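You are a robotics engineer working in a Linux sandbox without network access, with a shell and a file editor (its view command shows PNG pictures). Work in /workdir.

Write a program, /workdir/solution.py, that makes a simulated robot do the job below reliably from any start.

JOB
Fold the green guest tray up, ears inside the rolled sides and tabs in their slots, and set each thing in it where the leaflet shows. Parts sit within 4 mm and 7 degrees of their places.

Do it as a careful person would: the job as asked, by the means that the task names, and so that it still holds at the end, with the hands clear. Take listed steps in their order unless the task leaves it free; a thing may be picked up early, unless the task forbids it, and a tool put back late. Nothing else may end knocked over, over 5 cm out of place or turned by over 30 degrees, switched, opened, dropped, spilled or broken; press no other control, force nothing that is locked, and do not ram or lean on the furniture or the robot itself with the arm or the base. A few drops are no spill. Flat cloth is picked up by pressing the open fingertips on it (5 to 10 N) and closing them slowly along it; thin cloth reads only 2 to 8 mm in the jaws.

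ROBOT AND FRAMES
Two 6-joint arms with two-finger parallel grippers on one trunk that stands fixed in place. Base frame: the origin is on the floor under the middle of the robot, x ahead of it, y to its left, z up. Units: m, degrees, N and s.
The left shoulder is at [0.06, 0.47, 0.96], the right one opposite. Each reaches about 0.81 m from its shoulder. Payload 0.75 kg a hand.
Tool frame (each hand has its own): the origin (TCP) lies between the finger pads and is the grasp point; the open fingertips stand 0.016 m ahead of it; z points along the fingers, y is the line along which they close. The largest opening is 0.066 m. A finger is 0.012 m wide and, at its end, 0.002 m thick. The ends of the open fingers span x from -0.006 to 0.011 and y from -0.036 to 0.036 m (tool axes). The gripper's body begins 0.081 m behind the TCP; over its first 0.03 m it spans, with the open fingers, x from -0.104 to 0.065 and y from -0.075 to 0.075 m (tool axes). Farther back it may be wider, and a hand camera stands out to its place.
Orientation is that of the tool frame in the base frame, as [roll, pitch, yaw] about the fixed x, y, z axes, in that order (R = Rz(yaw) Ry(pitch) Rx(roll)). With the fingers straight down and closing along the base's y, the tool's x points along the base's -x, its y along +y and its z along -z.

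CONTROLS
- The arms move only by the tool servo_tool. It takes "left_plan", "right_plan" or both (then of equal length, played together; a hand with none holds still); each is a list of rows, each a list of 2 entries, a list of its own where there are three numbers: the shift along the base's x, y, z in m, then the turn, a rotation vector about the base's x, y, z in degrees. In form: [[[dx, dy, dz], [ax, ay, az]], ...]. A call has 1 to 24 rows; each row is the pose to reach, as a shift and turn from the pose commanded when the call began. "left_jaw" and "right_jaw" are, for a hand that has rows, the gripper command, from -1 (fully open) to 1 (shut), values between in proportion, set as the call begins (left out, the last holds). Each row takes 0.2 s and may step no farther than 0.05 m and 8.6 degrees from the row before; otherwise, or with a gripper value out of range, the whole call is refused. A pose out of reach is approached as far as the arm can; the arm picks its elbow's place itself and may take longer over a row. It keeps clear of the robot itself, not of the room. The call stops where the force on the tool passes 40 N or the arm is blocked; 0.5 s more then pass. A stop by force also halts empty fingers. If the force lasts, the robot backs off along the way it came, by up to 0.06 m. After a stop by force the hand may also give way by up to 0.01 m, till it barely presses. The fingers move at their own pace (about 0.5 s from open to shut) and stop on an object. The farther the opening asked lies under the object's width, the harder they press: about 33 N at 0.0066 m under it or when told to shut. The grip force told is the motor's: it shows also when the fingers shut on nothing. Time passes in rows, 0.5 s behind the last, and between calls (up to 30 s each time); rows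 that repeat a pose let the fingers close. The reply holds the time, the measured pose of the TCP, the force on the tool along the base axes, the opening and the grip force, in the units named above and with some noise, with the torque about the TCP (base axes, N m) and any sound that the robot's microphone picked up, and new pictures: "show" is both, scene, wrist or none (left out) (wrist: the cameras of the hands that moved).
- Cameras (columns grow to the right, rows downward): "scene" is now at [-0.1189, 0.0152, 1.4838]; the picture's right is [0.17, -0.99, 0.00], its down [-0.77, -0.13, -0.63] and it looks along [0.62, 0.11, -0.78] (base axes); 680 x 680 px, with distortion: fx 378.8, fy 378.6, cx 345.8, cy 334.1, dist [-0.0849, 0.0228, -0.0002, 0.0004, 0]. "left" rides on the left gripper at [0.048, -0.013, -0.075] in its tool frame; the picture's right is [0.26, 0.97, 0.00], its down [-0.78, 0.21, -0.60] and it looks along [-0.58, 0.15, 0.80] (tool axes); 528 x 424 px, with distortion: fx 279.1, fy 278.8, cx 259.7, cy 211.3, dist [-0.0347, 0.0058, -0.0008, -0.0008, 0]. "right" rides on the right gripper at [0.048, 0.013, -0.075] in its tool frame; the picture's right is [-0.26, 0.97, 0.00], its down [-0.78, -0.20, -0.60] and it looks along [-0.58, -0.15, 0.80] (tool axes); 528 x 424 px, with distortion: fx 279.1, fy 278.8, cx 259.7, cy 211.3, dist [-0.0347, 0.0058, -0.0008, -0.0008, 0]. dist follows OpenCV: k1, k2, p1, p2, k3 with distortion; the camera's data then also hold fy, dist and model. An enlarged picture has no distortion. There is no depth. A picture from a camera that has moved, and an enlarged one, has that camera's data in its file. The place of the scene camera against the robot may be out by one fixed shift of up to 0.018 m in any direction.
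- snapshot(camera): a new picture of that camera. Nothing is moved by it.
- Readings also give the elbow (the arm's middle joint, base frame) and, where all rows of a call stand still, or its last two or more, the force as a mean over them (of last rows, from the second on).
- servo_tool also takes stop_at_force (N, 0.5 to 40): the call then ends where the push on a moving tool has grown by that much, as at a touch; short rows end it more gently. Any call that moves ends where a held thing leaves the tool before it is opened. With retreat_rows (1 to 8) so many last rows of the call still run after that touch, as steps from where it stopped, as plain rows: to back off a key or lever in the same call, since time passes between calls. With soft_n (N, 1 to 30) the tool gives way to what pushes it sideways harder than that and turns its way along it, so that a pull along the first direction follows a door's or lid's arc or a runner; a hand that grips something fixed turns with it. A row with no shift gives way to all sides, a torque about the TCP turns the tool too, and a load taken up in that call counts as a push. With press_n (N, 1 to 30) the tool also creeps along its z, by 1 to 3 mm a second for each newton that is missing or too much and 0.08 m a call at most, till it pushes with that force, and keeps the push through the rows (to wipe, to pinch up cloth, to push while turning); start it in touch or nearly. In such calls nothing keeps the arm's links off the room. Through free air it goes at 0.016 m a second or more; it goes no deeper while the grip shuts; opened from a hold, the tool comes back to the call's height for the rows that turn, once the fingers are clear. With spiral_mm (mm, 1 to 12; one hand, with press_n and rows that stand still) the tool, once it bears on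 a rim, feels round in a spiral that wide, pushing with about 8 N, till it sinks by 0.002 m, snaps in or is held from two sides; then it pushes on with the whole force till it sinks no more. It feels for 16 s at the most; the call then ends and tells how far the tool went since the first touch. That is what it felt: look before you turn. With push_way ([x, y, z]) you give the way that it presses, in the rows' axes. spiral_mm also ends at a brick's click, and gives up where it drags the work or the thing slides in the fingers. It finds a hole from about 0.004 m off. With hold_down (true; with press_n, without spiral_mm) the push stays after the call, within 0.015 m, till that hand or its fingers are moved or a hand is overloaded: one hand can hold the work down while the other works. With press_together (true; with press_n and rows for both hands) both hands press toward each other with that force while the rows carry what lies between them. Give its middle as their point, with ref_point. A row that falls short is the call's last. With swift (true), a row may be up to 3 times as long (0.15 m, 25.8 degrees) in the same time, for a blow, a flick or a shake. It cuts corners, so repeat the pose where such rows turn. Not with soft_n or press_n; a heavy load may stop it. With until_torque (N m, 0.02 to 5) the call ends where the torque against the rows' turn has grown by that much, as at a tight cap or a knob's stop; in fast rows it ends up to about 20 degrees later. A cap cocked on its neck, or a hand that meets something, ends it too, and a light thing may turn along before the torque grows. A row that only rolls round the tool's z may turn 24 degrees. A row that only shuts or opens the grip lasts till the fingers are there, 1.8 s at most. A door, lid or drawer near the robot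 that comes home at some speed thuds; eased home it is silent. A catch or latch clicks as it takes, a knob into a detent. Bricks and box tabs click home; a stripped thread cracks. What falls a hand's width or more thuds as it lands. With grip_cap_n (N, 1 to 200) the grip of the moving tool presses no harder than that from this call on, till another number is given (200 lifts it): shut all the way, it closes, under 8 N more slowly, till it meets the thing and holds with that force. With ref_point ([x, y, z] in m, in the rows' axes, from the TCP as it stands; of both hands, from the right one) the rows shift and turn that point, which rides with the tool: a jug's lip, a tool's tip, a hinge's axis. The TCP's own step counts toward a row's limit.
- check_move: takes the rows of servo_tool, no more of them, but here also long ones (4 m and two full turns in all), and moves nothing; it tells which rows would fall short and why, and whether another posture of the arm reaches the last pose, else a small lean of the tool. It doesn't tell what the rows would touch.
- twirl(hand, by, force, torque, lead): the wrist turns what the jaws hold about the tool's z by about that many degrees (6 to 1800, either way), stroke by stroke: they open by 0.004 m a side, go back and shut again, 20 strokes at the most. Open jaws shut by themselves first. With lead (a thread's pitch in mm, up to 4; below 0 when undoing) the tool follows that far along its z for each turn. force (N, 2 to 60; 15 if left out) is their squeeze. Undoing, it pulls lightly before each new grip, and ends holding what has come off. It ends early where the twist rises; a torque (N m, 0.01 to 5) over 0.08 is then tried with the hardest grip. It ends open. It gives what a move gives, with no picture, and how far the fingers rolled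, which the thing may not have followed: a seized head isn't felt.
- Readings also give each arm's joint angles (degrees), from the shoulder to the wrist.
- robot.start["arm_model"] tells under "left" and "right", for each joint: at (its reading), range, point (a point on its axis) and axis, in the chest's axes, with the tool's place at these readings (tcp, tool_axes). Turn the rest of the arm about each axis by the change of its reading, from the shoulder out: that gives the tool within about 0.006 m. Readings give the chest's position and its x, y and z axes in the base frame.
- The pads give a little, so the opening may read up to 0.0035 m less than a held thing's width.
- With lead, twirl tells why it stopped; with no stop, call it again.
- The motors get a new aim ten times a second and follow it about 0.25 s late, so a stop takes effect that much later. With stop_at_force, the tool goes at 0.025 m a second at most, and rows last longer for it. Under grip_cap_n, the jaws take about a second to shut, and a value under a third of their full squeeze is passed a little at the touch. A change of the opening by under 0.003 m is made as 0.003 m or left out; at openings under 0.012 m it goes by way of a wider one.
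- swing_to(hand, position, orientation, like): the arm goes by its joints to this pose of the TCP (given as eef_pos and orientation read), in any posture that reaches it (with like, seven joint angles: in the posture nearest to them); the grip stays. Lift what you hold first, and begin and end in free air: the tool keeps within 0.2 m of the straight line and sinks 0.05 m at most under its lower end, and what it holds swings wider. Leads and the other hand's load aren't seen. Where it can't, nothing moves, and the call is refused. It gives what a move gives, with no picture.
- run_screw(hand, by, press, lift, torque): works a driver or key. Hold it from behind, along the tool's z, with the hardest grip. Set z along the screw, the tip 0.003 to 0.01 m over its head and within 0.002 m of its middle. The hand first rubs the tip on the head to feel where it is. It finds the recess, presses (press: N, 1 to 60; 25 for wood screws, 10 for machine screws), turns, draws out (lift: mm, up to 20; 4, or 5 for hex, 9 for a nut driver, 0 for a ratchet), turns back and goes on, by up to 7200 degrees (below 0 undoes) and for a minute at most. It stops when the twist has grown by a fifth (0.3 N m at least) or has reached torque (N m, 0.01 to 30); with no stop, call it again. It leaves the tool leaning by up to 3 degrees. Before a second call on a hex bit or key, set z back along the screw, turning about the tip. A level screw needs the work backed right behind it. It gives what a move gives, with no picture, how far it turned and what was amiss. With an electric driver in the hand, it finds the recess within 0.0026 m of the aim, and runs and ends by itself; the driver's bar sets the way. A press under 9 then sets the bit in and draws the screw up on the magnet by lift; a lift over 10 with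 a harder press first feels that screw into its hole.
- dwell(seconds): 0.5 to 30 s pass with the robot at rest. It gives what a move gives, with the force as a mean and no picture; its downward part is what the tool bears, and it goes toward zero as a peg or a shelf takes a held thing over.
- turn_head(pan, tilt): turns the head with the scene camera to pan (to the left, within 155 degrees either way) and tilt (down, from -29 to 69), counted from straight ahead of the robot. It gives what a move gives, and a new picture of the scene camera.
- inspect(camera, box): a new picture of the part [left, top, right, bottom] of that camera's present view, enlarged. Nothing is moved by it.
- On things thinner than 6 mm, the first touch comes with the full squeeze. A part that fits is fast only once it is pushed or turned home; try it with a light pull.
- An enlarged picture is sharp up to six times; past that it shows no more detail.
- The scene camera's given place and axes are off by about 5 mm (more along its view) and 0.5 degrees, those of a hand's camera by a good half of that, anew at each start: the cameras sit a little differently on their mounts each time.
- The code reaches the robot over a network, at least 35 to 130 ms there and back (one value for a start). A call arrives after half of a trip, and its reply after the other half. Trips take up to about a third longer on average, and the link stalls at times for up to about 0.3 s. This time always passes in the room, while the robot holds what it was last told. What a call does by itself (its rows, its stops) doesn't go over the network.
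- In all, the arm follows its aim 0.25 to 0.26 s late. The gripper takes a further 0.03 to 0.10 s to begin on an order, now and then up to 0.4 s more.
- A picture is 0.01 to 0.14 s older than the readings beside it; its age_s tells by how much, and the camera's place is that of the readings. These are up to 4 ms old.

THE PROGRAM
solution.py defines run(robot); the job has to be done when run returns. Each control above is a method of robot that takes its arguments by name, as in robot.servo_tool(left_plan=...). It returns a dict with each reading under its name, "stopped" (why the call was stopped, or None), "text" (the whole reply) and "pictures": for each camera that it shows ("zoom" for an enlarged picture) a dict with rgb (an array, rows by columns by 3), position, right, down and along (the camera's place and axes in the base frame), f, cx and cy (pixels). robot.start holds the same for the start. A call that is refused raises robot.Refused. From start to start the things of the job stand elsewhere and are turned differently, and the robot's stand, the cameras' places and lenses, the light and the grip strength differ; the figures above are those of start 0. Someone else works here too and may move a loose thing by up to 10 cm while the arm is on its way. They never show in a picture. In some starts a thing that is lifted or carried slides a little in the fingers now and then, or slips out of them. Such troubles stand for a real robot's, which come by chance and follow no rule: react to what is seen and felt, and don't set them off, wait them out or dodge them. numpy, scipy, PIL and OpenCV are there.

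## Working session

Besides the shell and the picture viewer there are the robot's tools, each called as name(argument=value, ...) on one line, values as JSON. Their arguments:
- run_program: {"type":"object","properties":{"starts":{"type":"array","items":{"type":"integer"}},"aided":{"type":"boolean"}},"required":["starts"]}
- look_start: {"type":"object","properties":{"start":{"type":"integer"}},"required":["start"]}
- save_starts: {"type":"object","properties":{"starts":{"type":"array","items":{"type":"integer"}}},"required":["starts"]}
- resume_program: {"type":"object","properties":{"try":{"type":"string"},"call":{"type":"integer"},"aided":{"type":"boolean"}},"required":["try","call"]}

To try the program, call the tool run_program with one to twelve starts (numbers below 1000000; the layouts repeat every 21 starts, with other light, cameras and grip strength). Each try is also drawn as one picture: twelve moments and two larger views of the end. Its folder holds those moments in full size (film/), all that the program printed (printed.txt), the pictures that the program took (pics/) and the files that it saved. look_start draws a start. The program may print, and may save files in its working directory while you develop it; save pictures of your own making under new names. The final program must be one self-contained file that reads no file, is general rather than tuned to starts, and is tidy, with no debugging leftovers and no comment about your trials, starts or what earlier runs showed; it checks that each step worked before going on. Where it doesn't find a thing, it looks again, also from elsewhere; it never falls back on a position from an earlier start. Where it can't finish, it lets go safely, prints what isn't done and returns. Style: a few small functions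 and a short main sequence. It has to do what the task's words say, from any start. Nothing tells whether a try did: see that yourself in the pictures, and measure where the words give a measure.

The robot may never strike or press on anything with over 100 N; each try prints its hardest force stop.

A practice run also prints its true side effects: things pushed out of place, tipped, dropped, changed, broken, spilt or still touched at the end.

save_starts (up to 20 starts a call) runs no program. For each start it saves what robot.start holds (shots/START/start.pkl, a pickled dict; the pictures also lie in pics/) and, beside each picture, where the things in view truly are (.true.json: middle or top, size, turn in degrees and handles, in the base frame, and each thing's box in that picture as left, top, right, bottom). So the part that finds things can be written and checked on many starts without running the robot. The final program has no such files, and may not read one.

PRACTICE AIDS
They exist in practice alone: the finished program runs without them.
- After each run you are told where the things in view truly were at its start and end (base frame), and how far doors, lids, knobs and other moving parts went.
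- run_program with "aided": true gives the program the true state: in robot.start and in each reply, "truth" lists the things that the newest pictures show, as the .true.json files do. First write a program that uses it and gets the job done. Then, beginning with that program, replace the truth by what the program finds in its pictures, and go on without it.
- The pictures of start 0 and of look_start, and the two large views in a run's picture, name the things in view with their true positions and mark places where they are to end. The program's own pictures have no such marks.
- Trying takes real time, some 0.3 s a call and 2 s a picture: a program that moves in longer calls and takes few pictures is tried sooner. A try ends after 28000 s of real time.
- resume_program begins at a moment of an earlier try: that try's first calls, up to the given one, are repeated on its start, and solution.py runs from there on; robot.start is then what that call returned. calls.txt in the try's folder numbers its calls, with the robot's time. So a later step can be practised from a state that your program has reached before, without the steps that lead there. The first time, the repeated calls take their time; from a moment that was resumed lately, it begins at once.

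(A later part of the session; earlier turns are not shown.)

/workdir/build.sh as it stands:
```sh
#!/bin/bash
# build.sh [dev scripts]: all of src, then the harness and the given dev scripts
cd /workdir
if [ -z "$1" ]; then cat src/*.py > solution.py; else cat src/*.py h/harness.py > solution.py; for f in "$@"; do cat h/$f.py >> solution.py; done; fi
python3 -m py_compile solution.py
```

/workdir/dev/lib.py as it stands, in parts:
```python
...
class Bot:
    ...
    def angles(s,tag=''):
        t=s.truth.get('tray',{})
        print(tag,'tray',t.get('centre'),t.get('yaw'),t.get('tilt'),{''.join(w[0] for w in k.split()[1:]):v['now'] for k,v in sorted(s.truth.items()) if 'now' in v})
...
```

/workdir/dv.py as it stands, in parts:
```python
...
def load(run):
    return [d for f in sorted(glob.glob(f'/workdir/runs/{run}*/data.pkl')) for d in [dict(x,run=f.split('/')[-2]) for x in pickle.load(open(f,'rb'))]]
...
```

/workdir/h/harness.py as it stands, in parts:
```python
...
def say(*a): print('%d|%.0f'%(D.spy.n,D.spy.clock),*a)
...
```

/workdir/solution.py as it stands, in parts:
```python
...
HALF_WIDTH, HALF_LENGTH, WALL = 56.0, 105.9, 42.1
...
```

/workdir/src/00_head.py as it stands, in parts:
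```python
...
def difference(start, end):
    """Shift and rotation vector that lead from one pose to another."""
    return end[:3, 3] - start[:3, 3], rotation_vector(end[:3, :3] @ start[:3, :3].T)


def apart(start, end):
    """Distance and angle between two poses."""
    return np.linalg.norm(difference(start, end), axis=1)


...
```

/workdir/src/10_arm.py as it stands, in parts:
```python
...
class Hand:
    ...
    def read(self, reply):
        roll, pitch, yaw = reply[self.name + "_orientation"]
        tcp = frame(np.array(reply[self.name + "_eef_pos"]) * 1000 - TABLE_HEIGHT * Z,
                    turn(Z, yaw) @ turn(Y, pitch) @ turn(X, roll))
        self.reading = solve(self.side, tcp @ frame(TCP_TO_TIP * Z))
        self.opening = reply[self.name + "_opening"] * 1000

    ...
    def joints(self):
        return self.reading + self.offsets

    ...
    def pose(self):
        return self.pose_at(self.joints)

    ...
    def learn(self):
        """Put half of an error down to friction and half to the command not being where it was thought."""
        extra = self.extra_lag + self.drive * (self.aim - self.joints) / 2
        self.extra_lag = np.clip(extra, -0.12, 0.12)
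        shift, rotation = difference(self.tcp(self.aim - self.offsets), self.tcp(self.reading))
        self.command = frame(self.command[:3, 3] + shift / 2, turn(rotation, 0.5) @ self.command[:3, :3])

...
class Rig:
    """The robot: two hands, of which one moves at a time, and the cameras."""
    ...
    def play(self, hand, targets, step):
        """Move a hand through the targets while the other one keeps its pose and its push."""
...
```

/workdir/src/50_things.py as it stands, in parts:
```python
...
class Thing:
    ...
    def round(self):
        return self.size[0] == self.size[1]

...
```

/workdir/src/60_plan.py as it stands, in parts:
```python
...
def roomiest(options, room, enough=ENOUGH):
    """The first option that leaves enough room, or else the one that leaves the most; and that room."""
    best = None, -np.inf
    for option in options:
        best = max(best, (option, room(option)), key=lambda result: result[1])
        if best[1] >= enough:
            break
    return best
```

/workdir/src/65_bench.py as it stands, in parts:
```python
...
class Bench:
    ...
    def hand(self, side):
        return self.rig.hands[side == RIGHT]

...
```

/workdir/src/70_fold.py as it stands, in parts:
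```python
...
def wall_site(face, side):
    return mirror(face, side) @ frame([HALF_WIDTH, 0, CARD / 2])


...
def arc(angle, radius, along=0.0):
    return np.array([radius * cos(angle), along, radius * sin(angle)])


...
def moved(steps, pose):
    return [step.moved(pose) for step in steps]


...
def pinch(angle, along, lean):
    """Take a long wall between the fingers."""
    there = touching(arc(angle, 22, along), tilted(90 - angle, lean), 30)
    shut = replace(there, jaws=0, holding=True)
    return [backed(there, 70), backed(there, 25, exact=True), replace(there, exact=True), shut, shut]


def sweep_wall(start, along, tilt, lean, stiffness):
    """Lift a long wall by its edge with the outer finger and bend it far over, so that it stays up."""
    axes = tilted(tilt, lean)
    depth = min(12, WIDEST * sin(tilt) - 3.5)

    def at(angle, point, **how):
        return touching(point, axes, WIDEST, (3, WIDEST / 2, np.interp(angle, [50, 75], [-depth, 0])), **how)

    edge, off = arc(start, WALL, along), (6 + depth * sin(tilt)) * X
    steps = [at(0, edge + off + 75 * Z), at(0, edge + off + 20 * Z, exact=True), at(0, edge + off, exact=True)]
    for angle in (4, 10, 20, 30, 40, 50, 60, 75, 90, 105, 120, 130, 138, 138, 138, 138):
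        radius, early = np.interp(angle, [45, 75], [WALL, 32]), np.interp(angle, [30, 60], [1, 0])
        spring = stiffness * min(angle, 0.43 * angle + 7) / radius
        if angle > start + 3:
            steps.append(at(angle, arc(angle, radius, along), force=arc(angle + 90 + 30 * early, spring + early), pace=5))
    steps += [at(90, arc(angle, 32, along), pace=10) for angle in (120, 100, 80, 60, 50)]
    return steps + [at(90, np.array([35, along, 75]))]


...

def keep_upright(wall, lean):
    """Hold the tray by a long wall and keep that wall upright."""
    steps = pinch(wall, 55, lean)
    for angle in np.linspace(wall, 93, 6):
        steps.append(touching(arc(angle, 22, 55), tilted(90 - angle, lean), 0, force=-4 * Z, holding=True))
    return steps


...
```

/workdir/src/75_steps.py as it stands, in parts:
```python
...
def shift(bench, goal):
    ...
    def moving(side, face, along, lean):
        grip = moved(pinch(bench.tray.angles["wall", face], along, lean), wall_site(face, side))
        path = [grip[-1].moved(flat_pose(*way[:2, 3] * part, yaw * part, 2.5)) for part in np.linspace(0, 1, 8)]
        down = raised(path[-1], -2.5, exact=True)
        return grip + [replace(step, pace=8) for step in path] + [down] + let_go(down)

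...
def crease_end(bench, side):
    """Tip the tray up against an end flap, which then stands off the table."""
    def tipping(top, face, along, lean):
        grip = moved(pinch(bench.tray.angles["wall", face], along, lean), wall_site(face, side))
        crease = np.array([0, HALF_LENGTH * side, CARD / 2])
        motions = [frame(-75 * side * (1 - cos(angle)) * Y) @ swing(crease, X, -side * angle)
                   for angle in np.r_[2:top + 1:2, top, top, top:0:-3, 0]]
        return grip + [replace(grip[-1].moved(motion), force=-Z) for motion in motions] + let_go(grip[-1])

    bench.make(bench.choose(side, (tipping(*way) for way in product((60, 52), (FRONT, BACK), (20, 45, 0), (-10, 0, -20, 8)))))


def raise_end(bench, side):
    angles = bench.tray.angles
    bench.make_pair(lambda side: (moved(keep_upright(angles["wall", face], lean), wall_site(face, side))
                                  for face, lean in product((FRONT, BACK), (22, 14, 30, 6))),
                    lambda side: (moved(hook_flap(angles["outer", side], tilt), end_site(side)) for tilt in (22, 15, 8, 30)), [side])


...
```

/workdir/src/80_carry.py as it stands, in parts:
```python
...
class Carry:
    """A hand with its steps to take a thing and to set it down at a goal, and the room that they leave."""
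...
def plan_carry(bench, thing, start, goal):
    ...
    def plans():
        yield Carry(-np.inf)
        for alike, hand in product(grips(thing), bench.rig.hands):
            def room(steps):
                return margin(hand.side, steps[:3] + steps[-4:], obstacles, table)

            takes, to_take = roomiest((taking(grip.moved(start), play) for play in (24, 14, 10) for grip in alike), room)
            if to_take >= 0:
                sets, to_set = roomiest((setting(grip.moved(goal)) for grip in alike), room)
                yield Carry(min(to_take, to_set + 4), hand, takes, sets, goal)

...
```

```bash
cd /workdir && python3 - <<'E'
p='src/60_plan.py'; s=open(p).read()
s=s.replace("""    best = None, -np.inf
    for option in options:
        best = max(best, (option, room(option)), key=lambda result: result[1])""","""    best = None, -np.inf
    for option in options:
        best = max(best, (option, room(option)), key=lambda result: result[1])""")
open(p,'w').write(s)
p='src/80_carry.py'; s=open(p).read()
s=s.replace("Carry(-np.inf)","Carry(-999)")
open(p,'w').write(s)
p='src/70_fold.py'; s=open(p).read()
s=s.replace("def keep_upright(wall, lean):","def keep_upright(wall, along, lean):").replace("steps = pinch(wall, 55, lean)","steps = pinch(wall, along, lean)").replace("arc(angle, 22, 55)","arc(angle, 22, along)")
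open(p,'w').write(s)
p='src/75_steps.py'; s=open(p).read()
s=s.replace("""        grip = moved(pinch(bench.tray.angles["wall", face], along, lean), wall_site(face, side))
        crease = np.array([0, HALF_LENGTH""","""        grip = moved(keep_upright(bench.tray.angles["wall", face], along, lean), wall_site(face, side))
        crease = np.array([0, HALF_LENGTH""")
s=s.replace("""keep_upright(angles["wall", face], lean)""","""keep_upright(angles["wall", face], 55, lean)""")
s=s.replace("(20, 45, 0), (-10, 0, -20, 8)","(0, 20, 45), (0, 8, -10, 16)")
open(p,'w').write(s)
E
OMP_NUM_THREADS=1 timeout 570 python3 t33.py "range(20)" fill
```

```text
0 e350 y20 mout(220,-200)r8 |S L0 |F R0 L1 |M L0 |CB R0 L1 |B R0 L2 |E R0 L0 |E R0 L0 |E L0 R0 |E L0 R0 |CE L0 |R R0 L0 |CE R0 |R L0 R3 |L R0 L0 |L L0 R0 
      tin(92,-35)r8 loti(94,20)r0 mout(94,75)r8 box(40,-22)r8 soap(40,62)r8 6s
1 e350 y60 tin(140,387)r8 box(160,-163)r8 |S L0 |F R0 L1 |M L0 |CB R0/0:hi1@2 L3 |B R0 L2 |E R0 L0 |E R0 L0 |E L0 R0 |E L0 R1/-1:reach@0 |CE L0 |R R0 L0 |CE R1 |R L0 R3 |L R0 L0 |L L0 R0 
      tin(92,5)r8 loti(94,60)r8 mout(94,115)r6 box(40,18)r8 soap(40,102)r8 6s
2 e350 y0 |S R0 |F L0 R1 |M R0 |CB L0 R1 |B L0 R4 |E R0 L0 |E R0 L0 |E L0 R0 |E L0 R0 |CE L0 |R R0 L3 |CE R0 |R L0 R3 |L R0 L1 |L L0 R0 
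      tin(92,-55)r8 loti(94,0)r8 mout(94,55)r8 box(40,-42)r8 soap(40,42)r8 3s
3 e300 y0 mout(250,-190)r8 |S L0 |F L0 R1 |CB L0 R1 |B L0 R2 |E R0 L0 |E R0 L0 |E L0 R0 |E L0 R2 |CE L0 |R R0 L3 |CE R0 |R L0 R3 |L R0 L0 |L L0 R0 
      tin(108,-56)r8 loti(114,-1)r8 mout(118,52)r8 SETBACK there is no spot for the cotton pad box 26s
4 e300 y60 mout(230,-156)r8 box(300,-156)r3 |S L0 |F R0 L12 |M L0 |CB R0 L3 |B R0 L2 |E R0 L2 |E R0 L0 |E L0 R0 |E L0 R0/-2:box11@1 |CE L0 |R R0 L0 |CE R1 |R L0 R3 |L R0 L0 |L L0 R0 
      tin(111,5)r8 loti(113,60)r8 mout(113,115)r8 box(59,18)r4 soap(59,102)r8 9s
5 e300 y-25 soap(50,218)r8 |S R0 |F L0 R1 |M R0 |CB L0 R1 |B L0 R2 |E R0 L0 |E R0 L0 |E L0 R0 |E L0 R0 |CE L0 |R R0 L3 |CE R0 |R L0 R3 |L R0 L0 |L L0 R1 
      tin(111,-80)r8 SETBACK there is no spot for the hand lotion 153s
6 e250 y-20 |S R0 |F R0 L29 |M L2 |CB L0 R1 |B L0 R2 |E R0 L1/-5:box0@1 |E R0 L0 |E L0 R3/-4:box0@1 |E L0 R0 |CE L0 |R R0 L3 |CE R0 |R L0 R3 |L R0 L0 |L L0 R0 
      tin(138,-75)r8 loti(140,-20)r8 mout(140,35)r8 box(86,-62)r8 soap(86,22)r8 9s
7 e350 y-60 soap(230,131)r8 |S R0 |F L0 R1 |M R0 |CB L0/0:hi1@2 R3 |B L0 R2 |E R0 L0 |E R0 L3 |E L0 R0 |E L0 R0 |CE L1 |R R0 L3 |CE R0 |R L0 R0 |L R0 L0 |L L0 R0 
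      tin(92,-115)r5 loti(94,-60)r8 mout(94,-5)r8 box(40,-102)r8 soap(40,-18)r4 8s
8 e250 y-15 |S R0 |F R0 L14 |M L2 |CB L0 R1 |B L0 R2 |E R0 L1/-5:box0@1 |E R0 L2/1:box1@1 |E L0 R3/-4:box0@1 |E L0 R2/1:box1@1 |CE L0 |R R0 L3 |CE R0 |R L0 R3 |L R0 L0 |L L0 R0 
      tin(138,-70)r8 SETBACK there is no spot for the hand lotion 157s
9 e300 y40 loti(100,318)r8 mout(200,-202)r8 |S L0 |F R0 L8 |M L0 |CB R0 L3 |B R0 L2 |E R0 L0 |E R0 L0 |E L0 R0 |E L0 R0 |CE L0 |R R0 L0 |CE R0 |R L0 R3 |L R0 L1/-1:box9@1 |L L0 R1 
      tin(111,-15)r8 loti(113,40)r8 mout(113,95)r8 box(59,-2)r8 soap(59,82)r1 6s
10 e350 y25 |S L0 |F R0 L0 |M L0 |CB R0 L1 |B R0 L2 |E R0 L0 |E R0 L0 |E L0 R0 |E L0 R1 |CE L0 |R R0 L0 |CE R0 |R L0 R3 |L R0 L0 |L L0 R1 
      tin(92,-30)r8 loti(94,25)r5 mout(94,80)r8 box(40,-17)r8 soap(40,67)r1 5s
11 e250 y60 mout(240,-169)r8 box(320,-169)r3 |S L0 |F L0 R29 |M R2 |CB R0 L3 |B R0 L2 |E R0 L0/-5:box0@1 |E R0 L2/-6:box1@1 |E L0 R3/-4:box0@1 |E L0 R0 |CE L0 |R R0 L0 |CE R1 |R L0 R3 |L R0 L0 |L L0 R0 
      tin(138,5)r8 loti(140,60)r8 mout(140,115)r8 box(86,18)r3 soap(86,102)r8 13s
12 e350 y30 |S L3/-1:hi1@2 |F R0 L2 |M L0 |CB R0 L1 |B R0 L2 |E R0 L0 |E R0 L0 |E L0 R0 |E L0 R1 |CE L0 |R R0 L0 |CE R1 |R L0 R3 |L R0 L1 |L L0 R0 
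      tin(92,-25)r8 loti(94,30)r8 mout(94,85)r8 box(40,-12)r8 soap(40,72)r8 4s
13 e300 y40 mout(200,-203)r8 |S L0 |F R0 L1 |CB R0 L3 |B R0 L2 |E R0 L0 |E R0 L0 |E L0 R0 |E L0 R0 |CE L0 |R R0 L0 |CE R0 |R L0 R3 |L R0 L0 |L L0 R0 
      tin(114,-14)r8 loti(115,40)r8 mout(113,95)r8 box(62,-2)r8 soap(59,81)r8 5s
14 e350 y-30 |S R0 |F L0 R0 |M R0 |CB L0 R1 |B L0 R2 |E R0 L0 |E R0 L1 |E L0 R0 |E L0 R0 |CE L1 |R R0 L3 |CE R0 |R L0 R0 |L R0 L0 |L L0 R0 
      tin(92,-85)r8 loti(94,-30)r8 mout(94,25)r8 box(40,-72)r8 soap(40,12)r8 3s
15 e300 y-30 |S R0 |F L0 R1 |M R0 |CB L0 R1 |B L0 R2 |E R0 L0 |E R0 L0 |E L0 R0 |E L0 R0 |CE L0 |R R0 L3 |CE R0 |R L0 R3 |L R0 L0 |L L0 R0 
      tin(111,-85)r5 loti(113,-30)r8 mout(113,25)r8 box(59,-72)r8 soap(59,12)r8 6s
16 e300 y5 box(100,-244)r8 |S L0 |F R0 L7 |M L0 |CB R0 L1 |B R0 L2 |E R0 L0 |E R0 L0 |E L0 R0 |E L0 R0 |CE L0 |R R0 L3 |CE R0 |R L0 R3 |L R0 L1 |L L0 R0 
      tin(111,-50)r5 loti(113,5)r8 mout(113,60)r8 box(59,-37)r8 soap(59,47)r8 9s
17 e300 y60 box(200,279)r4 |S L0 |F R0 L1 |M L0 |CB R0 L3 |B R0 L2 |E R0 L2 |E R0 L0 |E L0 R0 |E L0 R0 |CE L0 |R R0 L0 |CE R1 |R L0 R3 |L R0 L0 |L L0 R0 
      tin(111,5)r8 loti(113,60)r8 mout(113,115)r8 box(59,18)r8 soap(59,102)r8 13s
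18 e350 y-30 |S R0 |F L0 R1 |M R0 |CB L0 R1 |B L0 R2 |E R0 L0 |E R0 L1 |E L0 R0 |E L0 R0 |CE L1 |R R0 L3 |CE R0 |R L0 R0 |L R0 L0 |L L0 R0 
      tin(92,-85)r1 loti(94,-30)r8 mout(94,25)r8 box(40,-72)r3 soap(40,12)r8 5s
19 e300 y-60 soap(60,182)r8 |S R0 |F L0 R8 |CB L0 R3 |B L0 R2 |E R0 L0 |E R0 L0 |E L0 R0 |E L0 R0 |CE L1 |R R0 L0 |CE R0 |R L0 R0 |L R0 L1 |L L0 R0 
      tin(115,-113)r7 loti(114,-58)r7 mout(112,-3)r8 box(63,-103)r8 soap(58,-19)r8 7s
```

```bash
cd /workdir && sed -i 's/count\[D.tag\]>(6 if D.tag==.slide. else 2)/count[D.tag]>(6 if D.tag in ("slide","shift") else 2)/' h/aided.py && ./build.sh aided
```

```text
(no output)
```

run_program(starts=[2,5,8], aided=true)

```text
start 2: the program ran to its end; ended at 885 s after 460 calls; force stops 0; side effects: none; picture: runs/047_start2/film.png
truly, at the start (base frame, m): green guest tray middle [0.465, -0.042, 0.741], turned -83.0 degrees; mouthwash middle [0.572, -0.307, 0.776], turned 107.0 degrees; hand lotion middle [0.568, 0.231, 0.776], turned -153.0 degrees; guest soap middle [0.426, 0.232, 0.751], turned 4.0 degrees; cotton pad box middle [0.477, -0.285, 0.752], turned 148.0 degrees; lip balm tin middle [0.505, 0.22, 0.75], turned -16.0 degrees; green guest tray left front ear middle [0.374, 0.075, 0.741], turned to -0.0 degrees (shut 90.0, open 0.0); green guest tray left wall top middle [0.446, 0.107, 0.741], turned to -0.0 degrees (shut 90.0, open 0.0); green guest tray left inner wall middle [0.443, 0.13, 0.741], turned to -0.0 degrees (shut 90.0, open 0.0); green guest tray left outer wall middle [0.449, 0.084, 0.741], turned to 0.0 degrees (shut 90.0, open 0.0); green guest tray right front ear middle [0.406, -0.178, 0.741], turned to 0.0 degrees (shut 90.0, open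 0.0); green guest tray front wall middle [0.388, -0.052, 0.741], turned to -0.0 degrees (shut 90.0, open 0.0); green guest tray left back ear middle [0.523, 0.094, 0.741], turned to 0.0 degrees (shut 90.0, open 0.0); green guest tray right outer wall middle [0.481, -0.168, 0.741], turned to 0.0 degrees (shut 90.0, open 0.0); green guest tray right wall top middle [0.484, -0.191, 0.741], turned to -0.0 degrees (shut 90.0, open 0.0); green guest tray right inner wall middle [0.487, -0.214, 0.741], turned to -0.0 degrees (shut 90.0, open 0.0)
truly, at the end (base frame, m): green guest tray middle [0.422, 0.007, 0.741], turned -88.0 degrees; mouthwash middle [0.572, -0.307, 0.776], turned 107.0 degrees; hand lotion middle [0.568, 0.231, 0.776], turned -153.0 degrees; guest soap middle [0.426, 0.232, 0.751], turned 4.0 degrees; cotton pad box middle [0.477, -0.285, 0.752], turned 148.0 degrees; lip balm tin middle [0.505, 0.22, 0.75], turned -16.0 degrees; large flush button middle [0.422, 0.465, 0.761], turned -90.0 degrees; small flush button middle [0.422, 0.392, 0.761], turned -90.0 degrees; small trim ring middle [0.422, 0.319, 0.754], turned -90.0 degrees; cover plate middle [0.546, 0.381, 0.767], turned -90.0 degrees; back plate middle [0.522, 0.615, 0.769], turned -90.0 degrees; flush plate board middle [0.552, 0.605, 0.749], turned -90.0 degrees; green guest tray right inner wall middle [0.429, -0.161, 0.768], turned to 1.2 degrees (shut 90.0, open 0.0); flush plate leaflet middle [0.684, 0.545, 0.897], turned -90.0 degrees; green guest tray right wall top middle [0.428, -0.14, 0.758], turned to 1.1 degrees (shut 90.0, open 0.0); green guest tray left wall top middle [0.418, 0.111, 0.783], turned to 83.2 degrees (shut 90.0, open 0.0)
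truly, parts that move: green guest tray left front ear turns from 90 (shut) to 0 (open) degrees: -0 at the start, -1.2 to 145.4 on the way, 89.4 at the end; green guest tray left wall top turns from 90 (shut) to 0 (open) degrees: -0 at the start, -0 to 101.7 on the way, 83.2 at the end; green guest tray left inner wall turns from 90 (shut) to 0 (open) degrees: -0 at the start, -0 to 104.5 on the way, 95.8 at the end; green guest tray left outer wall turns from 90 (shut) to 0 (open) degrees: 0 at the start, 0 to 90.6 on the way, 89.3 at the end; green guest tray right front ear turns from 90 (shut) to 0 (open) degrees: 0 at the start, -1.2 to 148.2 on the way, 83.4 at the end; green guest tray front wall turns from 90 (shut) to 0 (open) degrees: -0 at the start, -0 to 128.5 on the way, 83.9 at the end; green guest tray left back ear turns from 90 (shut) to 0 (open) degrees: 0 at the start, -1 to 144.9 on the way, 89.4 at the end; green guest tray right outer wall turns from 90 (shut) to 0 (open) degrees: 0 at the start, 0 to 73.2 on the way, 22.9 at the end
64|103 tray (467.5 -41.3 7.6) -0 -0 -0 0 0 0 0 -0 -0 0 -0 -0
64|103 edge 352 board 277 place (418.5 0.0 0.0) E (2.1 -3.8 0.6) flip False
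64|103 > slide
78|151 tray (447.2 -7.5 7.6) 0 0 0 0 0 0 0 0 0 0 -0 -0
78|151 > slide
92|175 tray (436.1 3.4 7.6) 0 0 0 0 0 0 0 0 0 0 -0 -0
92|175 > fold_front_wall
119|228 tray (443.1 2.5 4.6) 70 1 -1 -1 0 0 0 -0 0 0 -0 -0
119|228 > shift
138|257 tray (417.1 -0.8 0.6) 70 1 -1 -1 0 0 0 -0 0 0 -0 -0
138|257 > crease_back_wall
161|308 tray (418.1 0.2 0.6) 69 18 -1 -1 0 0 1 -0 0 1 -0 -0
161|308 > fold_back_wall
185|356 tray (414.1 3.2 3.6) 69 70 -1 -1 -1 -1 0 -0 0 0 -0 -0
185|356 > fold_ear -1 1
208|401 tray (414.1 3.2 3.6) 70 70 86 -1 -1 -1 0 -0 0 0 -0 -0
208|401 > fold_ear 1 1
231|447 tray (414.1 2.2 4.6) 70 70 86 -1 84 -1 0 -0 0 0 -0 -0
231|447 > fold_ear -1 -1
251|489 tray (416.1 1.2 4.6) 70 70 85 83 84 -1 0 -0 0 0 -0 -0
251|489 > fold_ear 1 -1
275|536 tray (416.1 1.2 4.6) 70 66 85 83 84 84 0 -0 0 0 -0 -0
275|536 > crease_end 1
289|571 tray (418.1 -1.8 4.6) 70 66 85 83 83 84 18 1 0 1 -0 -0
289|571 > raise_end 1
314|616 tray (423.1 2.3 6.6) 70 66 86 83 84 84 39 1 1 1 -0 -0
314|616 > shift
335|647 tray (418.1 1.2 0.6) 70 66 86 83 84 84 39 1 1 0 -0 -0
335|647 > crease_end -1
354|686 tray (421.1 5.3 1.6) 70 66 86 83 84 83 39 1 1 25 1 1
354|686 > raise_end -1
380|732 tray (422.1 4.3 1.6) 70 66 86 83 84 83 38 1 1 18 1 1
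380|732 > raise_end -1
403|775 tray (423.1 5.3 2.6) 70 66 86 83 84 84 38 1 1 38 1 1
403|775 > roll_end 1
427|816 STOP stopped in row 2 (left hand): the held thing left the tool; 
435|840 tray (426.1 5.3 2.6) 84 84 89 83 89 84 89 83 96 28 1 1
435|840 > raise_end -1
460|885 tray (424.1 7.3 2.6) 84 84 89 83 89 84 89 83 96 23 1 1

start 5: the program ran to its end; ended at 979 s after 514 calls; force stops 1, the hardest at 40 N; side effects: none; picture: runs/047_start5/film.png
truly, at the start (base frame, m): green guest tray middle [0.437, -0.02, 0.741], turned -96.0 degrees; mouthwash middle [0.483, -0.284, 0.776], turned -2.0 degrees; hand lotion middle [0.592, 0.191, 0.776], turned -15.0 degrees; guest soap middle [0.354, 0.185, 0.751], turned 102.0 degrees; cotton pad box middle [0.395, -0.269, 0.752], turned -104.0 degrees; lip balm tin middle [0.437, 0.229, 0.75], turned -98.0 degrees; green guest tray right front ear middle [0.349, -0.139, 0.741], turned to 0.0 degrees (shut 90.0, open 0.0); green guest tray left front ear middle [0.375, 0.114, 0.741], turned to -0.0 degrees (shut 90.0, open 0.0); green guest tray right wall top middle [0.422, -0.169, 0.741], turned to -0.0 degrees (shut 90.0, open 0.0); green guest tray right outer wall middle [0.424, -0.146, 0.741], turned to 0.0 degrees (shut 90.0, open 0.0); green guest tray right inner wall middle [0.42, -0.192, 0.741], turned to -0.0 degrees (shut 90.0, open 0.0); green guest tray front wall middle [0.36, -0.012, 0.741], turned to -0.0 degrees (shut 90.0, open 0.0); green guest tray left outer wall middle [0.45, 0.106, 0.741], turned to 0.0 degrees (shut 90.0, open 0.0); green guest tray left wall top middle [0.452, 0.13, 0.741], turned to -0.0 degrees (shut 90.0, open 0.0); green guest tray left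 inner wall middle [0.455, 0.152, 0.741], turned to -0.0 degrees (shut 90.0, open 0.0); green guest tray right back ear middle [0.499, -0.154, 0.741], turned to 0.0 degrees (shut 90.0, open 0.0)
truly, at the end (base frame, m): green guest tray middle [0.387, -0.037, 0.741], turned -90.0 degrees; mouthwash middle [0.483, -0.284, 0.776], turned -2.0 degrees; hand lotion middle [0.592, 0.191, 0.776], turned -15.0 degrees; guest soap middle [0.35, 0.217, 0.751], turned 102.0 degrees; cotton pad box middle [0.395, -0.269, 0.752], turned -104.0 degrees; lip balm tin middle [0.437, 0.229, 0.75], turned -98.0 degrees; large flush button middle [0.372, 0.465, 0.761], turned -90.0 degrees; small flush button middle [0.372, 0.392, 0.761], turned -90.0 degrees; small trim ring middle [0.372, 0.319, 0.754], turned -90.0 degrees; cover plate middle [0.496, 0.381, 0.767], turned -90.0 degrees; back plate middle [0.472, 0.615, 0.769], turned -90.0 degrees; green guest tray right inner wall middle [0.386, -0.196, 0.781], turned to -4.2 degrees (shut 90.0, open 0.0); flush plate board middle [0.502, 0.605, 0.749], turned -90.0 degrees; flush plate leaflet middle [0.634, 0.545, 0.897], turned -90.0 degrees; green guest tray right wall top middle [0.387, -0.177, 0.769], turned to -3.7 degrees (shut 90.0, open 0.0); green guest tray right outer wall middle [0.387, -0.159, 0.754], turned to 39.4 degrees (shut 90.0, open 0.0)
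truly, parts that move: green guest tray right front ear turns from 90 (shut) to 0 (open) degrees: 0 at the start, -1 to 145.7 on the way, 83.4 at the end; green guest tray left front ear turns from 90 (shut) to 0 (open) degrees: -0 at the start, -1 to 147.1 on the way, 86.2 at the end; green guest tray right wall top turns from 90 (shut) to 0 (open) degrees: -0 at the start, -3.9 to 1.6 on the way, -3.7 at the end; green guest tray right outer wall turns from 90 (shut) to 0 (open) degrees: 0 at the start, 0 to 68.8 on the way, 39.4 at the end; green guest tray right inner wall turns from 90 (shut) to 0 (open) degrees: -0 at the start, -4.4 to 0.5 on the way, -4.2 at the end; green guest tray front wall turns from 90 (shut) to 0 (open) degrees: -0 at the start, -0 to 132.1 on the way, 70.9 at the end; green guest tray left outer wall turns from 90 (shut) to 0 (open) degrees: 0 at the start, 0 to 92.1 on the way, 39.4 at the end; green guest tray left wall top turns from 90 (shut) to 0 (open) degrees: -0 at the start, -0 to 132.2 on the way, 66.4 at the end
64|104 tray (444.1 -20.3 -6.0) -0 -0 -0 0 0 0 0 -0 -0 0 -0 -0
64|104 edge 307 board 275 place (385.0 -25.0 0.0) E (7.2 -0.1 -0.0) flip False
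64|104 > carry guest soap
89|163 tray (444.1 -20.3 -6.0) -0 -0 -0 0 0 0 0 -0 -0 0 -0 -0
89|163    guest soap (-85.3 184.6 108.0) z 0.0 0
89|163 > slide
101|186 tray (403.1 -19.3 -7.0) 0 0 0 0 0 0 0 -0 -0 0 -0 -0
101|186 > slide
113|208 tray (395.1 -22.3 -7.0) 0 0 0 0 0 0 0 -0 -0 0 -0 -0
113|208 > fold_front_wall
139|259 tray (402.1 -24.3 -3.0) 71 0 -1 -1 0 0 0 -0 -0 0 -0 -0
139|259 > shift
155|286 tray (387.1 -25.3 -0.0) 71 0 -1 -1 0 0 0 -0 -0 0 -0 -0
155|286 > crease_back_wall
179|337 tray (389.1 -24.3 -0.0) 70 18 -1 -1 0 0 1 -0 -0 1 -0 -0
179|337 > fold_back_wall
206|389 tray (385.1 -26.3 -3.0) 70 70 -1 -1 -0 -0 0 -0 -0 0 -0 -0
206|389 > fold_ear -1 1
228|433 tray (384.1 -25.3 -2.0) 71 70 86 -1 -0 -0 0 -0 -0 1 -0 -0
228|433 > fold_ear 1 1
250|477 tray (384.1 -25.3 -2.0) 71 70 86 -1 85 -0 0 -0 -0 1 -0 -0
250|477 > fold_ear -1 -1
271|522 tray (385.1 -26.3 -2.0) 71 70 86 83 85 -0 0 -0 -0 1 -0 -0
271|522 > fold_ear 1 -1
294|566 tray (385.1 -25.3 -2.0) 71 68 86 83 85 85 0 -0 -0 0 -0 -0
294|566 > crease_end 1
314|606 tray (389.1 -25.3 -2.0) 71 68 86 83 84 85 19 1 0 1 -0 -0
314|606 > raise_end 1
338|650 tray (394.1 -26.3 -1.0) 71 67 86 83 85 85 39 1 1 1 0 -0
338|650 > crease_end -1
349|681 tray (399.1 -21.3 -1.0) 71 67 86 83 85 84 39 1 1 21 1 0
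349|681 > shift
367|710 tray (387.1 -26.3 -0.0) 71 67 86 83 85 84 39 1 1 21 1 0
367|710 > raise_end -1
391|754 tray (388.1 -27.3 -0.0) 71 67 86 83 85 84 39 1 1 18 -0 -0
391|754 > raise_end -1
418|801 tray (391.1 -23.3 -0.0) 71 67 86 83 85 85 38 1 1 36 -4 -4
418|801 > roll_end 1
448|862 tray (398.1 -28.3 -0.0) 71 71 86 83 85 85 50 54 55 31 -4 -4
448|862 > shift
462|886 tray (387.1 -25.3 -0.0) 71 71 86 83 85 85 50 54 55 31 -4 -4
462|886 > roll_end 1
484|921 STOP stopped in row 1 (left hand): the force on the tool passed i
484|921 SETBACK stopped in row 1 (left hand): the force on the tool passed its limit at 40 N (the readings are from after the stop); the commanded pose is now the measured one
489|934 tray (391.1 -34.3 -1.0) 71 70 84 83 84 85 39 66 14 30 -4 -4
489|934 > raise_end -1
514|979 tray (394.1 -37.3 -0.0) 71 70 86 83 84 85 39 66 14 39 -4 -4

start 8: the program ran to its end; ended at 1079 s after 565 calls; force stops 0; side effects: none; picture: runs/047_start8/film.png
truly, at the start (base frame, m): green guest tray middle [0.411, -0.006, 0.741], turned -105.0 degrees; mouthwash middle [0.481, -0.293, 0.776], turned -102.0 degrees; hand lotion middle [0.625, 0.231, 0.776], turned -54.0 degrees; guest soap middle [0.387, 0.229, 0.751], turned -102.0 degrees; cotton pad box middle [0.369, -0.282, 0.752], turned 68.0 degrees; lip balm tin middle [0.47, 0.21, 0.75], turned -83.0 degrees; green guest tray right inner wall middle [0.367, -0.173, 0.741], turned to -0.0 degrees (shut 90.0, open 0.0); green guest tray right front ear middle [0.306, -0.11, 0.741], turned to 0.0 degrees (shut 90.0, open 0.0); green guest tray right wall top middle [0.373, -0.151, 0.741], turned to -0.0 degrees (shut 90.0, open 0.0); green guest tray right outer wall middle [0.379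, -0.129, 0.741], turned to 0.0 degrees (shut 90.0, open 0.0); green guest tray front wall middle [0.337, 0.014, 0.741], turned to -0.0 degrees (shut 90.0, open 0.0); green guest tray left front ear middle [0.371, 0.136, 0.741], turned to -0.0 degrees (shut 90.0, open 0.0); green guest tray right back ear middle [0.452, -0.149, 0.741], turned to 0.0 degrees (shut 90.0, open 0.0); green guest tray left outer wall middle [0.444, 0.117, 0.741], turned to 0.0 degrees (shut 90.0, open 0.0); green guest tray left wall top middle [0.45, 0.139, 0.741], turned to -0.0 degrees (shut 90.0, open 0.0); green guest tray left inner wall middle [0.456, 0.161, 0.741], turned to -0.0 degrees (shut 90.0, open 0.0)
truly, at the end (base frame, m): green guest tray middle [0.389, -0.016, 0.741], turned -91.0 degrees; mouthwash middle [0.481, -0.293, 0.776], turned -102.0 degrees; hand lotion middle [0.625, 0.231, 0.776], turned -54.0 degrees; guest soap middle [0.387, 0.229, 0.751], turned -102.0 degrees; cotton pad box middle [0.369, -0.282, 0.752], turned 68.0 degrees; lip balm tin middle [0.47, 0.21, 0.75], turned -83.0 degrees; large flush button middle [0.372, 0.465, 0.761], turned -90.0 degrees; small flush button middle [0.372, 0.392, 0.761], turned -90.0 degrees; small trim ring middle [0.372, 0.319, 0.754], turned -90.0 degrees; cover plate middle [0.496, 0.381, 0.767], turned -90.0 degrees; back plate middle [0.472, 0.615, 0.769], turned -90.0 degrees; flush plate board middle [0.502, 0.605, 0.749], turned -90.0 degrees; flush plate leaflet middle [0.634, 0.545, 0.897], turned -90.0 degrees; green guest tray right inner wall middle [0.387, -0.185, 0.766], turned to 1.1 degrees (shut 90.0, open 0.0); green guest tray right wall top middle [0.387, -0.164, 0.757], turned to 1.1 degrees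 (shut 90.0, open 0.0); green guest tray left inner wall middle [0.391, 0.135, 0.771], turned to 33.3 degrees (shut 90.0, open 0.0)
truly, parts that move: green guest tray right inner wall turns from 90 (shut) to 0 (open) degrees: -0 at the start, -0 to 1.4 on the way, 1.1 at the end; green guest tray right front ear turns from 90 (shut) to 0 (open) degrees: 0 at the start, -1.4 to 144.8 on the way, 82.9 at the end; green guest tray right wall top turns from 90 (shut) to 0 (open) degrees: -0 at the start, -0 to 1.4 on the way, 1.1 at the end; green guest tray right outer wall turns from 90 (shut) to 0 (open) degrees: 0 at the start, -0.1 to 77.2 on the way, 20.6 at the end; green guest tray front wall turns from 90 (shut) to 0 (open) degrees: -0 at the start, -0 to 138.2 on the way, 74.3 at the end; green guest tray left front ear turns from 90 (shut) to 0 (open) degrees: -0 at the start, -1.3 to 143.8 on the way, 82.1 at the end; green guest tray right back ear turns from 90 (shut) to 0 (open) degrees: 0 at the start, 0 to 145.8 on the way, 85.8 at the end; green guest tray left outer wall turns from 90 (shut) to 0 (open) degrees: 0 at the start, -8.1 to 90.7 on the way, 7.4 at the end
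63|103 tray (409.7 -7.7 -15.2) -0 -0 -0 0 0 0 0 -0 -0 0 -0 -0
63|103 edge 299 board 273 place (385.0 -15.0 0.0) E (-1.2 -0.1 -0.2) flip False
63|103 > slide
76|147 tray (388.7 -10.7 -15.2) 0 0 0 0 0 0 0 -0 -0 0 -0 -0
76|147 > slide
87|168 tray (382.7 -12.6 -15.2) 0 0 -0 0 0 0 0 -0 -0 0 -0 -0
87|168 > fold_front_wall
112|219 tray (385.7 -13.6 -14.2) 74 0 -1 -1 0 -0 0 -0 -0 0 -0 -0
112|219 > shift
129|246 tray (382.7 -12.6 -0.2) 74 0 -1 -1 0 -0 0 0 -0 0 -0 -0
129|246 > crease_back_wall
157|301 tray (382.7 -13.6 -0.2) 73 17 -0 -0 0 0 1 0 -0 1 -0 -0
157|301 > fold_back_wall
184|353 tray (375.7 -16.6 -5.2) 73 65 -0 -0 0 0 0 0 -0 0 -0 -0
184|353 > shift
201|380 tray (384.7 -16.6 -0.2) 73 65 -0 -0 0 0 0 0 -0 0 -0 -0
201|380 > fold_ear -1 1
222|423 tray (384.7 -16.6 -0.2) 74 65 82 -0 0 0 0 0 -0 0 -0 -0
222|423 > fold_ear 1 1
245|468 tray (383.7 -16.6 0.8) 74 66 82 -0 86 0 0 -0 -0 0 -0 -0
245|468 > fold_ear -1 -1
268|514 tray (386.7 -18.6 0.8) 74 65 82 83 86 0 0 -0 -0 0 -0 -0
268|514 > fold_ear 1 -1
291|560 tray (385.7 -18.6 -0.2) 74 66 82 83 86 86 0 -0 -0 0 -0 -0
291|560 > crease_end 1
310|600 tray (389.7 -20.7 -0.2) 74 66 82 83 85 86 18 1 1 1 0 0
310|600 > raise_end 1
337|647 tray (389.7 -20.7 -0.2) 74 65 82 83 85 86 14 1 1 1 0 0
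337|647 > raise_end 1
363|693 tray (389.7 -21.7 -0.2) 74 65 82 83 86 86 40 1 1 0 0 0
363|693 > crease_end -1
378|728 tray (390.7 -20.7 -0.2) 74 65 82 83 86 85 39 1 1 18 1 0
378|728 > raise_end -1
403|773 tray (394.7 -22.7 -0.2) 74 65 82 83 86 86 38 1 1 39 1 1
403|773 > shift
424|805 tray (383.7 -14.6 -0.2) 74 65 82 83 86 86 38 1 1 39 1 1
424|805 > roll_end 1
456|868 tray (390.7 -19.7 -0.2) 74 66 82 83 86 86 51 53 54 29 1 1
456|868 > raise_end -1
478|910 tray (392.7 -16.7 -1.2) 74 66 82 83 86 86 50 53 54 41 1 1
478|910 > roll_end 1
507|970 tray (395.7 -29.7 -1.2) 74 66 82 83 86 86 8 59 43 21 1 1
507|970 > shift
526|999 tray (383.7 -13.6 -0.2) 74 66 82 83 86 86 8 59 43 21 1 1
526|999 > crease_end 1
541|1035 tray (385.7 -18.6 -0.2) 74 65 82 83 85 86 16 58 42 21 1 1
541|1035 > raise_end 1
565|1079 tray (387.7 -17.7 -1.2) 74 65 82 83 85 86 7 46 33 21 1 1
```

```bash
cd /workdir && python3 - <<'E'
p='src/70_fold.py'; s=open(p).read()
s=s.replace("120, 130, 138, 138, 138, 138):","120, 130, 140, 150, 158, 165, 165, 165):")
s=s.replace("for angle in (120, 100, 80, 60, 50)]","for angle in (150, 135, 120, 100, 80, 60, 50)]")
open(p,'w').write(s)
E
cat > h/r.py <<'E'
RESUME='/workdir/runs/047_start2/ck92.pkl'
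UNTIL='fold_back'
E
./build.sh aided r; python3 - <<'E'
import pickle,glob,numpy as np
np.set_printoptions(precision=2,suppress=True,linewidth=150)
S=np.vstack([pickle.load(open(f,'rb')) for f in glob.glob('/workdir/runs/047*/settles.pkl')])
print(len(S),'before',np.percentile(S[:,0],[50,80,95,100]),np.percentile(S[:,1],[50,80,95,100]),'after',np.percentile(S[:,2],[50,80,95,100]),np.percentile(S[:,3],[50,80,95,100]),np.bincount(S[:,4].astype(int)))
print(S[S[:,2]>1.3])
E
```

```text
169 before [ 1.84  3.47  7.17 16.93] [0.32 0.51 0.87 1.58] after [0.88 1.67 3.74 8.49] [0.26 0.41 0.57 0.81] [ 10  11  19  15 114]
[[  3.18   0.57   2.07   0.29   4.    57.22  90.11   9.  ]
 [  2.55   0.26   1.57   0.46   4.    48.12  65.33  95.  ]
 [  2.72   0.27   1.83   0.26   4.    35.54  79.03 125.  ]
 [  3.51   0.76   1.78   0.46   4.    39.86  80.08 191.  ]
 [  4.05   0.8    1.42   0.56   4.    37.33  78.3  196.  ]
 [  2.33   0.26   1.43   0.47   4.    32.59  82.43 229.  ]
 [  8.48   0.89   8.49   0.61   4.    63.82  48.09 237.  ]
 [ 11.45   1.21   2.97   0.42   4.    35.21  75.71 252.  ]
 [  1.93   0.12   1.54   0.57   4.    19.68 111.88 260.  ]
 [  7.11   0.54   7.1    0.58   4.    60.85  55.   283.  ]
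 [  2.02   0.51   4.27   0.56   4.    59.67  57.32 298.  ]
 [ 16.93   1.58   1.6    0.58   4.    24.08  98.19 317.  ]
 [  2.68   0.24   1.43   0.4    4.    22.37  95.92 322.  ]
 [  1.25   0.4    1.66   0.41   4.    22.03  96.1  348.  ]
 [  2.79   0.38   1.9    0.16   4.    53.07  70.08 370.  ]
 [  0.62   0.36   1.56   0.49   4.    27.98  86.63 390.  ]
 [  2.39   0.55   1.7    0.18   4.    50.43  79.46 431.  ]
 [  6.5    0.43   6.15   0.81   4.    40.73  93.66 442.  ]
 [  1.25   0.23   2.24   0.43   4.    35.88  78.87 522.  ]
 [  4.92   0.44   1.71   0.24   4.    65.26  66.73   9.  ]
 [  3.7    0.23   2.28   0.22   4.    68.9   70.93  26.  ]
 [  1.88   0.41   2.14   0.5    4.    70.45  85.62  45.  ]
 [  1.77   0.29   3.75   0.24   4.    59.74  44.35  86.  ]
 [  1.73   0.46   2.06   0.34   4.    47.56  60.42  99.  ]
 [  1.87   0.25   1.84   0.46   4.    16.38  80.81 113.  ]
 [  2.72   0.41   2.96   0.35   4.    42.32  68.8  126.  ]
 [  1.34   0.31   1.82   0.43   4.    40.68  67.17 131.  ]
 [  2.3    0.91   2.43   0.65   4.    66.87  39.13 145.  ]
 [  0.98   0.32   2.22   0.07   4.    65.66  40.02 173.  ]
 [  4.55   0.42   4.38   0.68   4.    62.61  49.7  223.  ]
 [  7.22   0.97   3.73   0.47   4.    34.62  76.12 238.  ]
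 [  4.23   0.44   4.58   0.41   4.    68.47  37.24 267.  ]
 [  9.21   0.88   2.43   0.44   4.    23.63  93.76 296.  ]
 [  1.74   0.28   1.75   0.18   4.    38.67  91.25 373.  ]
 [  2.14   0.34   1.42   0.2    4.    39.02  90.76 396.  ]
 [  5.64   0.97   1.39   0.33   4.    42.73  83.8  453.  ]
 [  4.61   0.6    1.4    0.3    4.    62.01  76.38   9.  ]
 [  3.47   0.66   1.57   0.36   4.    55.67  90.12  36.  ]
 [  1.29   0.13   1.69   0.4    4.    26.62  84.34 128.  ]
 [  2.77   0.52   1.31   0.31   4.    24.09  84.35 133.  ]
 [  1.39   0.51   2.99   0.43   4.    69.26  33.37 162.  ]
 [  1.09   0.27   2.1    0.52   4.    29.15  92.1  171.  ]
 [  3.64   0.46   3.74   0.2    4.    66.98  42.22 242.  ]
 [  6.49   0.92   1.32   0.28   4.    37.41  71.58 257.  ]
 [  3.59   0.31   3.38   0.57   4.    57.5   61.47 286.  ]
 [  2.22   0.5    2.21   0.4    4.    33.93  95.38 331.  ]
 [  2.21   0.34   1.52   0.31   4.    28.79  88.77 374.  ]
 [  1.3    0.39   1.31   0.39   4.    28.65  88.64 398.  ]
 [  2.41   0.36   2.25   0.42   4.    27.39  86.15 403.  ]
 [  5.28   0.52   4.39   0.38   4.    35.2   95.48 435.  ]]
```

resume_program(try="047_start2", call=92, aided=true)

```text
start 2: the program ran to its end; ended at 363 s after 96 calls; force stops 0; side effects: none; picture: runs/048_start2/film.png
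truly, at the start (base frame, m): green guest tray middle [0.465, -0.042, 0.741], turned -83.0 degrees; mouthwash middle [0.572, -0.307, 0.776], turned 107.0 degrees; hand lotion middle [0.568, 0.231, 0.776], turned -153.0 degrees; guest soap middle [0.426, 0.232, 0.751], turned 4.0 degrees; cotton pad box middle [0.477, -0.285, 0.752], turned 148.0 degrees; lip balm tin middle [0.505, 0.22, 0.75], turned -16.0 degrees; green guest tray left front ear middle [0.374, 0.075, 0.741], turned to -0.0 degrees (shut 90.0, open 0.0); green guest tray left wall top middle [0.446, 0.107, 0.741], turned to -0.0 degrees (shut 90.0, open 0.0); green guest tray left inner wall middle [0.443, 0.13, 0.741], turned to -0.0 degrees (shut 90.0, open 0.0); green guest tray left outer wall middle [0.449, 0.084, 0.741], turned to 0.0 degrees (shut 90.0, open 0.0); green guest tray right front ear middle [0.406, -0.178, 0.741], turned to 0.0 degrees (shut 90.0, open 0.0); green guest tray front wall middle [0.388, -0.052, 0.741], turned to -0.0 degrees (shut 90.0, open 0.0); green guest tray left back ear middle [0.523, 0.094, 0.741], turned to 0.0 degrees (shut 90.0, open 0.0); green guest tray right outer wall middle [0.481, -0.168, 0.741], turned to 0.0 degrees (shut 90.0, open 0.0); green guest tray right wall top middle [0.484, -0.191, 0.741], turned to -0.0 degrees (shut 90.0, open 0.0); green guest tray right inner wall middle [0.487, -0.214, 0.741], turned to -0.0 degrees (shut 90.0, open 0.0)
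truly, at the end (base frame, m): green guest tray middle [0.408, 0.003, 0.741], turned -86.0 degrees; mouthwash middle [0.572, -0.307, 0.776], turned 107.0 degrees; hand lotion middle [0.568, 0.231, 0.776], turned -153.0 degrees; guest soap middle [0.426, 0.232, 0.751], turned 4.0 degrees; cotton pad box middle [0.477, -0.285, 0.752], turned 148.0 degrees; lip balm tin middle [0.505, 0.22, 0.75], turned -16.0 degrees; large flush button middle [0.422, 0.465, 0.761], turned -90.0 degrees; small flush button middle [0.422, 0.392, 0.761], turned -90.0 degrees; small trim ring middle [0.422, 0.319, 0.754], turned -90.0 degrees; cover plate middle [0.546, 0.381, 0.767], turned -90.0 degrees; back plate middle [0.522, 0.615, 0.769], turned -90.0 degrees; flush plate board middle [0.552, 0.605, 0.749], turned -90.0 degrees; green guest tray left inner wall middle [0.396, 0.176, 0.741], turned to -0.0 degrees (shut 90.0, open 0.0); green guest tray right inner wall middle [0.42, -0.17, 0.741], turned to 0.0 degrees (shut 90.0, open 0.0); flush plate leaflet middle [0.684, 0.545, 0.897], turned -90.0 degrees; green guest tray left wall top middle [0.398, 0.153, 0.741], turned to -0.0 degrees (shut 90.0, open 0.0)
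truly, parts that move: green guest tray left front ear turns from 90 (shut) to 0 (open) degrees: -0 at the start, -11.4 to -0 on the way, -11.3 at the end; green guest tray left wall top turns from 90 (shut) to 0 (open) degrees: -0 at the start, -0 to -0 on the way, -0 at the end; green guest tray left inner wall turns from 90 (shut) to 0 (open) degrees: -0 at the start, -0 to -0 on the way, -0 at the end; green guest tray left outer wall turns from 90 (shut) to 0 (open) degrees: 0 at the start, 0 to 0.6 on the way, 0 at the end; green guest tray right front ear turns from 90 (shut) to 0 (open) degrees: 0 at the start, -11.4 to 0 on the way, -11.3 at the end; green guest tray front wall turns from 90 (shut) to 0 (open) degrees: -0 at the start, -0 to 125.2 on the way, 75.8 at the end; green guest tray left back ear turns from 90 (shut) to 0 (open) degrees: 0 at the start, -0.5 to 0.3 on the way, -0.5 at the end; green guest tray right outer wall turns from 90 (shut) to 0 (open) degrees: 0 at the start, 0 to 0.9 on the way, 0 at the end
92|0 edge 352 board 277 place (418.5 0.0 0.0) E (2.1 -3.8 0.6) flip None
92|0 > fold_front_wall
119|229 tray (446.1 2.5 3.6) 76 1 -11 -11 0 0 0 -0 -0 0 0 0
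119|229 > shift
137|257 tray (417.1 1.2 0.6) 76 1 -11 -11 0 0 0 -0 -0 0 0 0
137|257 > crease_back_wall
161|310 tray (417.1 0.2 0.6) 76 17 -11 -11 0 1 1 -0 -0 1 0 0
161|310 > fold_back_wall
188|362 tray (410.1 3.1 4.6) 76 72 -11 -11 -0 -0 0 -0 -0 0 0 0
```

```bash
cd /workdir && cat > h/r.py <<'E'
RESUME='/workdir/runs/047_start2/ck231.pkl'
UNTIL='raise_end'
np.set_printoptions(precision=2)
def settle(self,hand,step):
    for k in range(5):
        d,a=apart(hand.pose,step.pose); say(hand.name[0],k,difference(step.pose,hand.pose)[0].round(1),'q',hand.joints-hand.aim,'dr',hand.drive.round().astype(int),*(['at',hand.joints.round().astype(int),step.pose[:3,3].round()] if k==0 else []))
        if d<0.6 and a<0.4 or k==4: return
        hand.learn(); self.play(hand,[(hand.aim,hand.force)]*2,step)
Rig.settle=settle
E
./build.sh aided r
```

```text
(no output)
```

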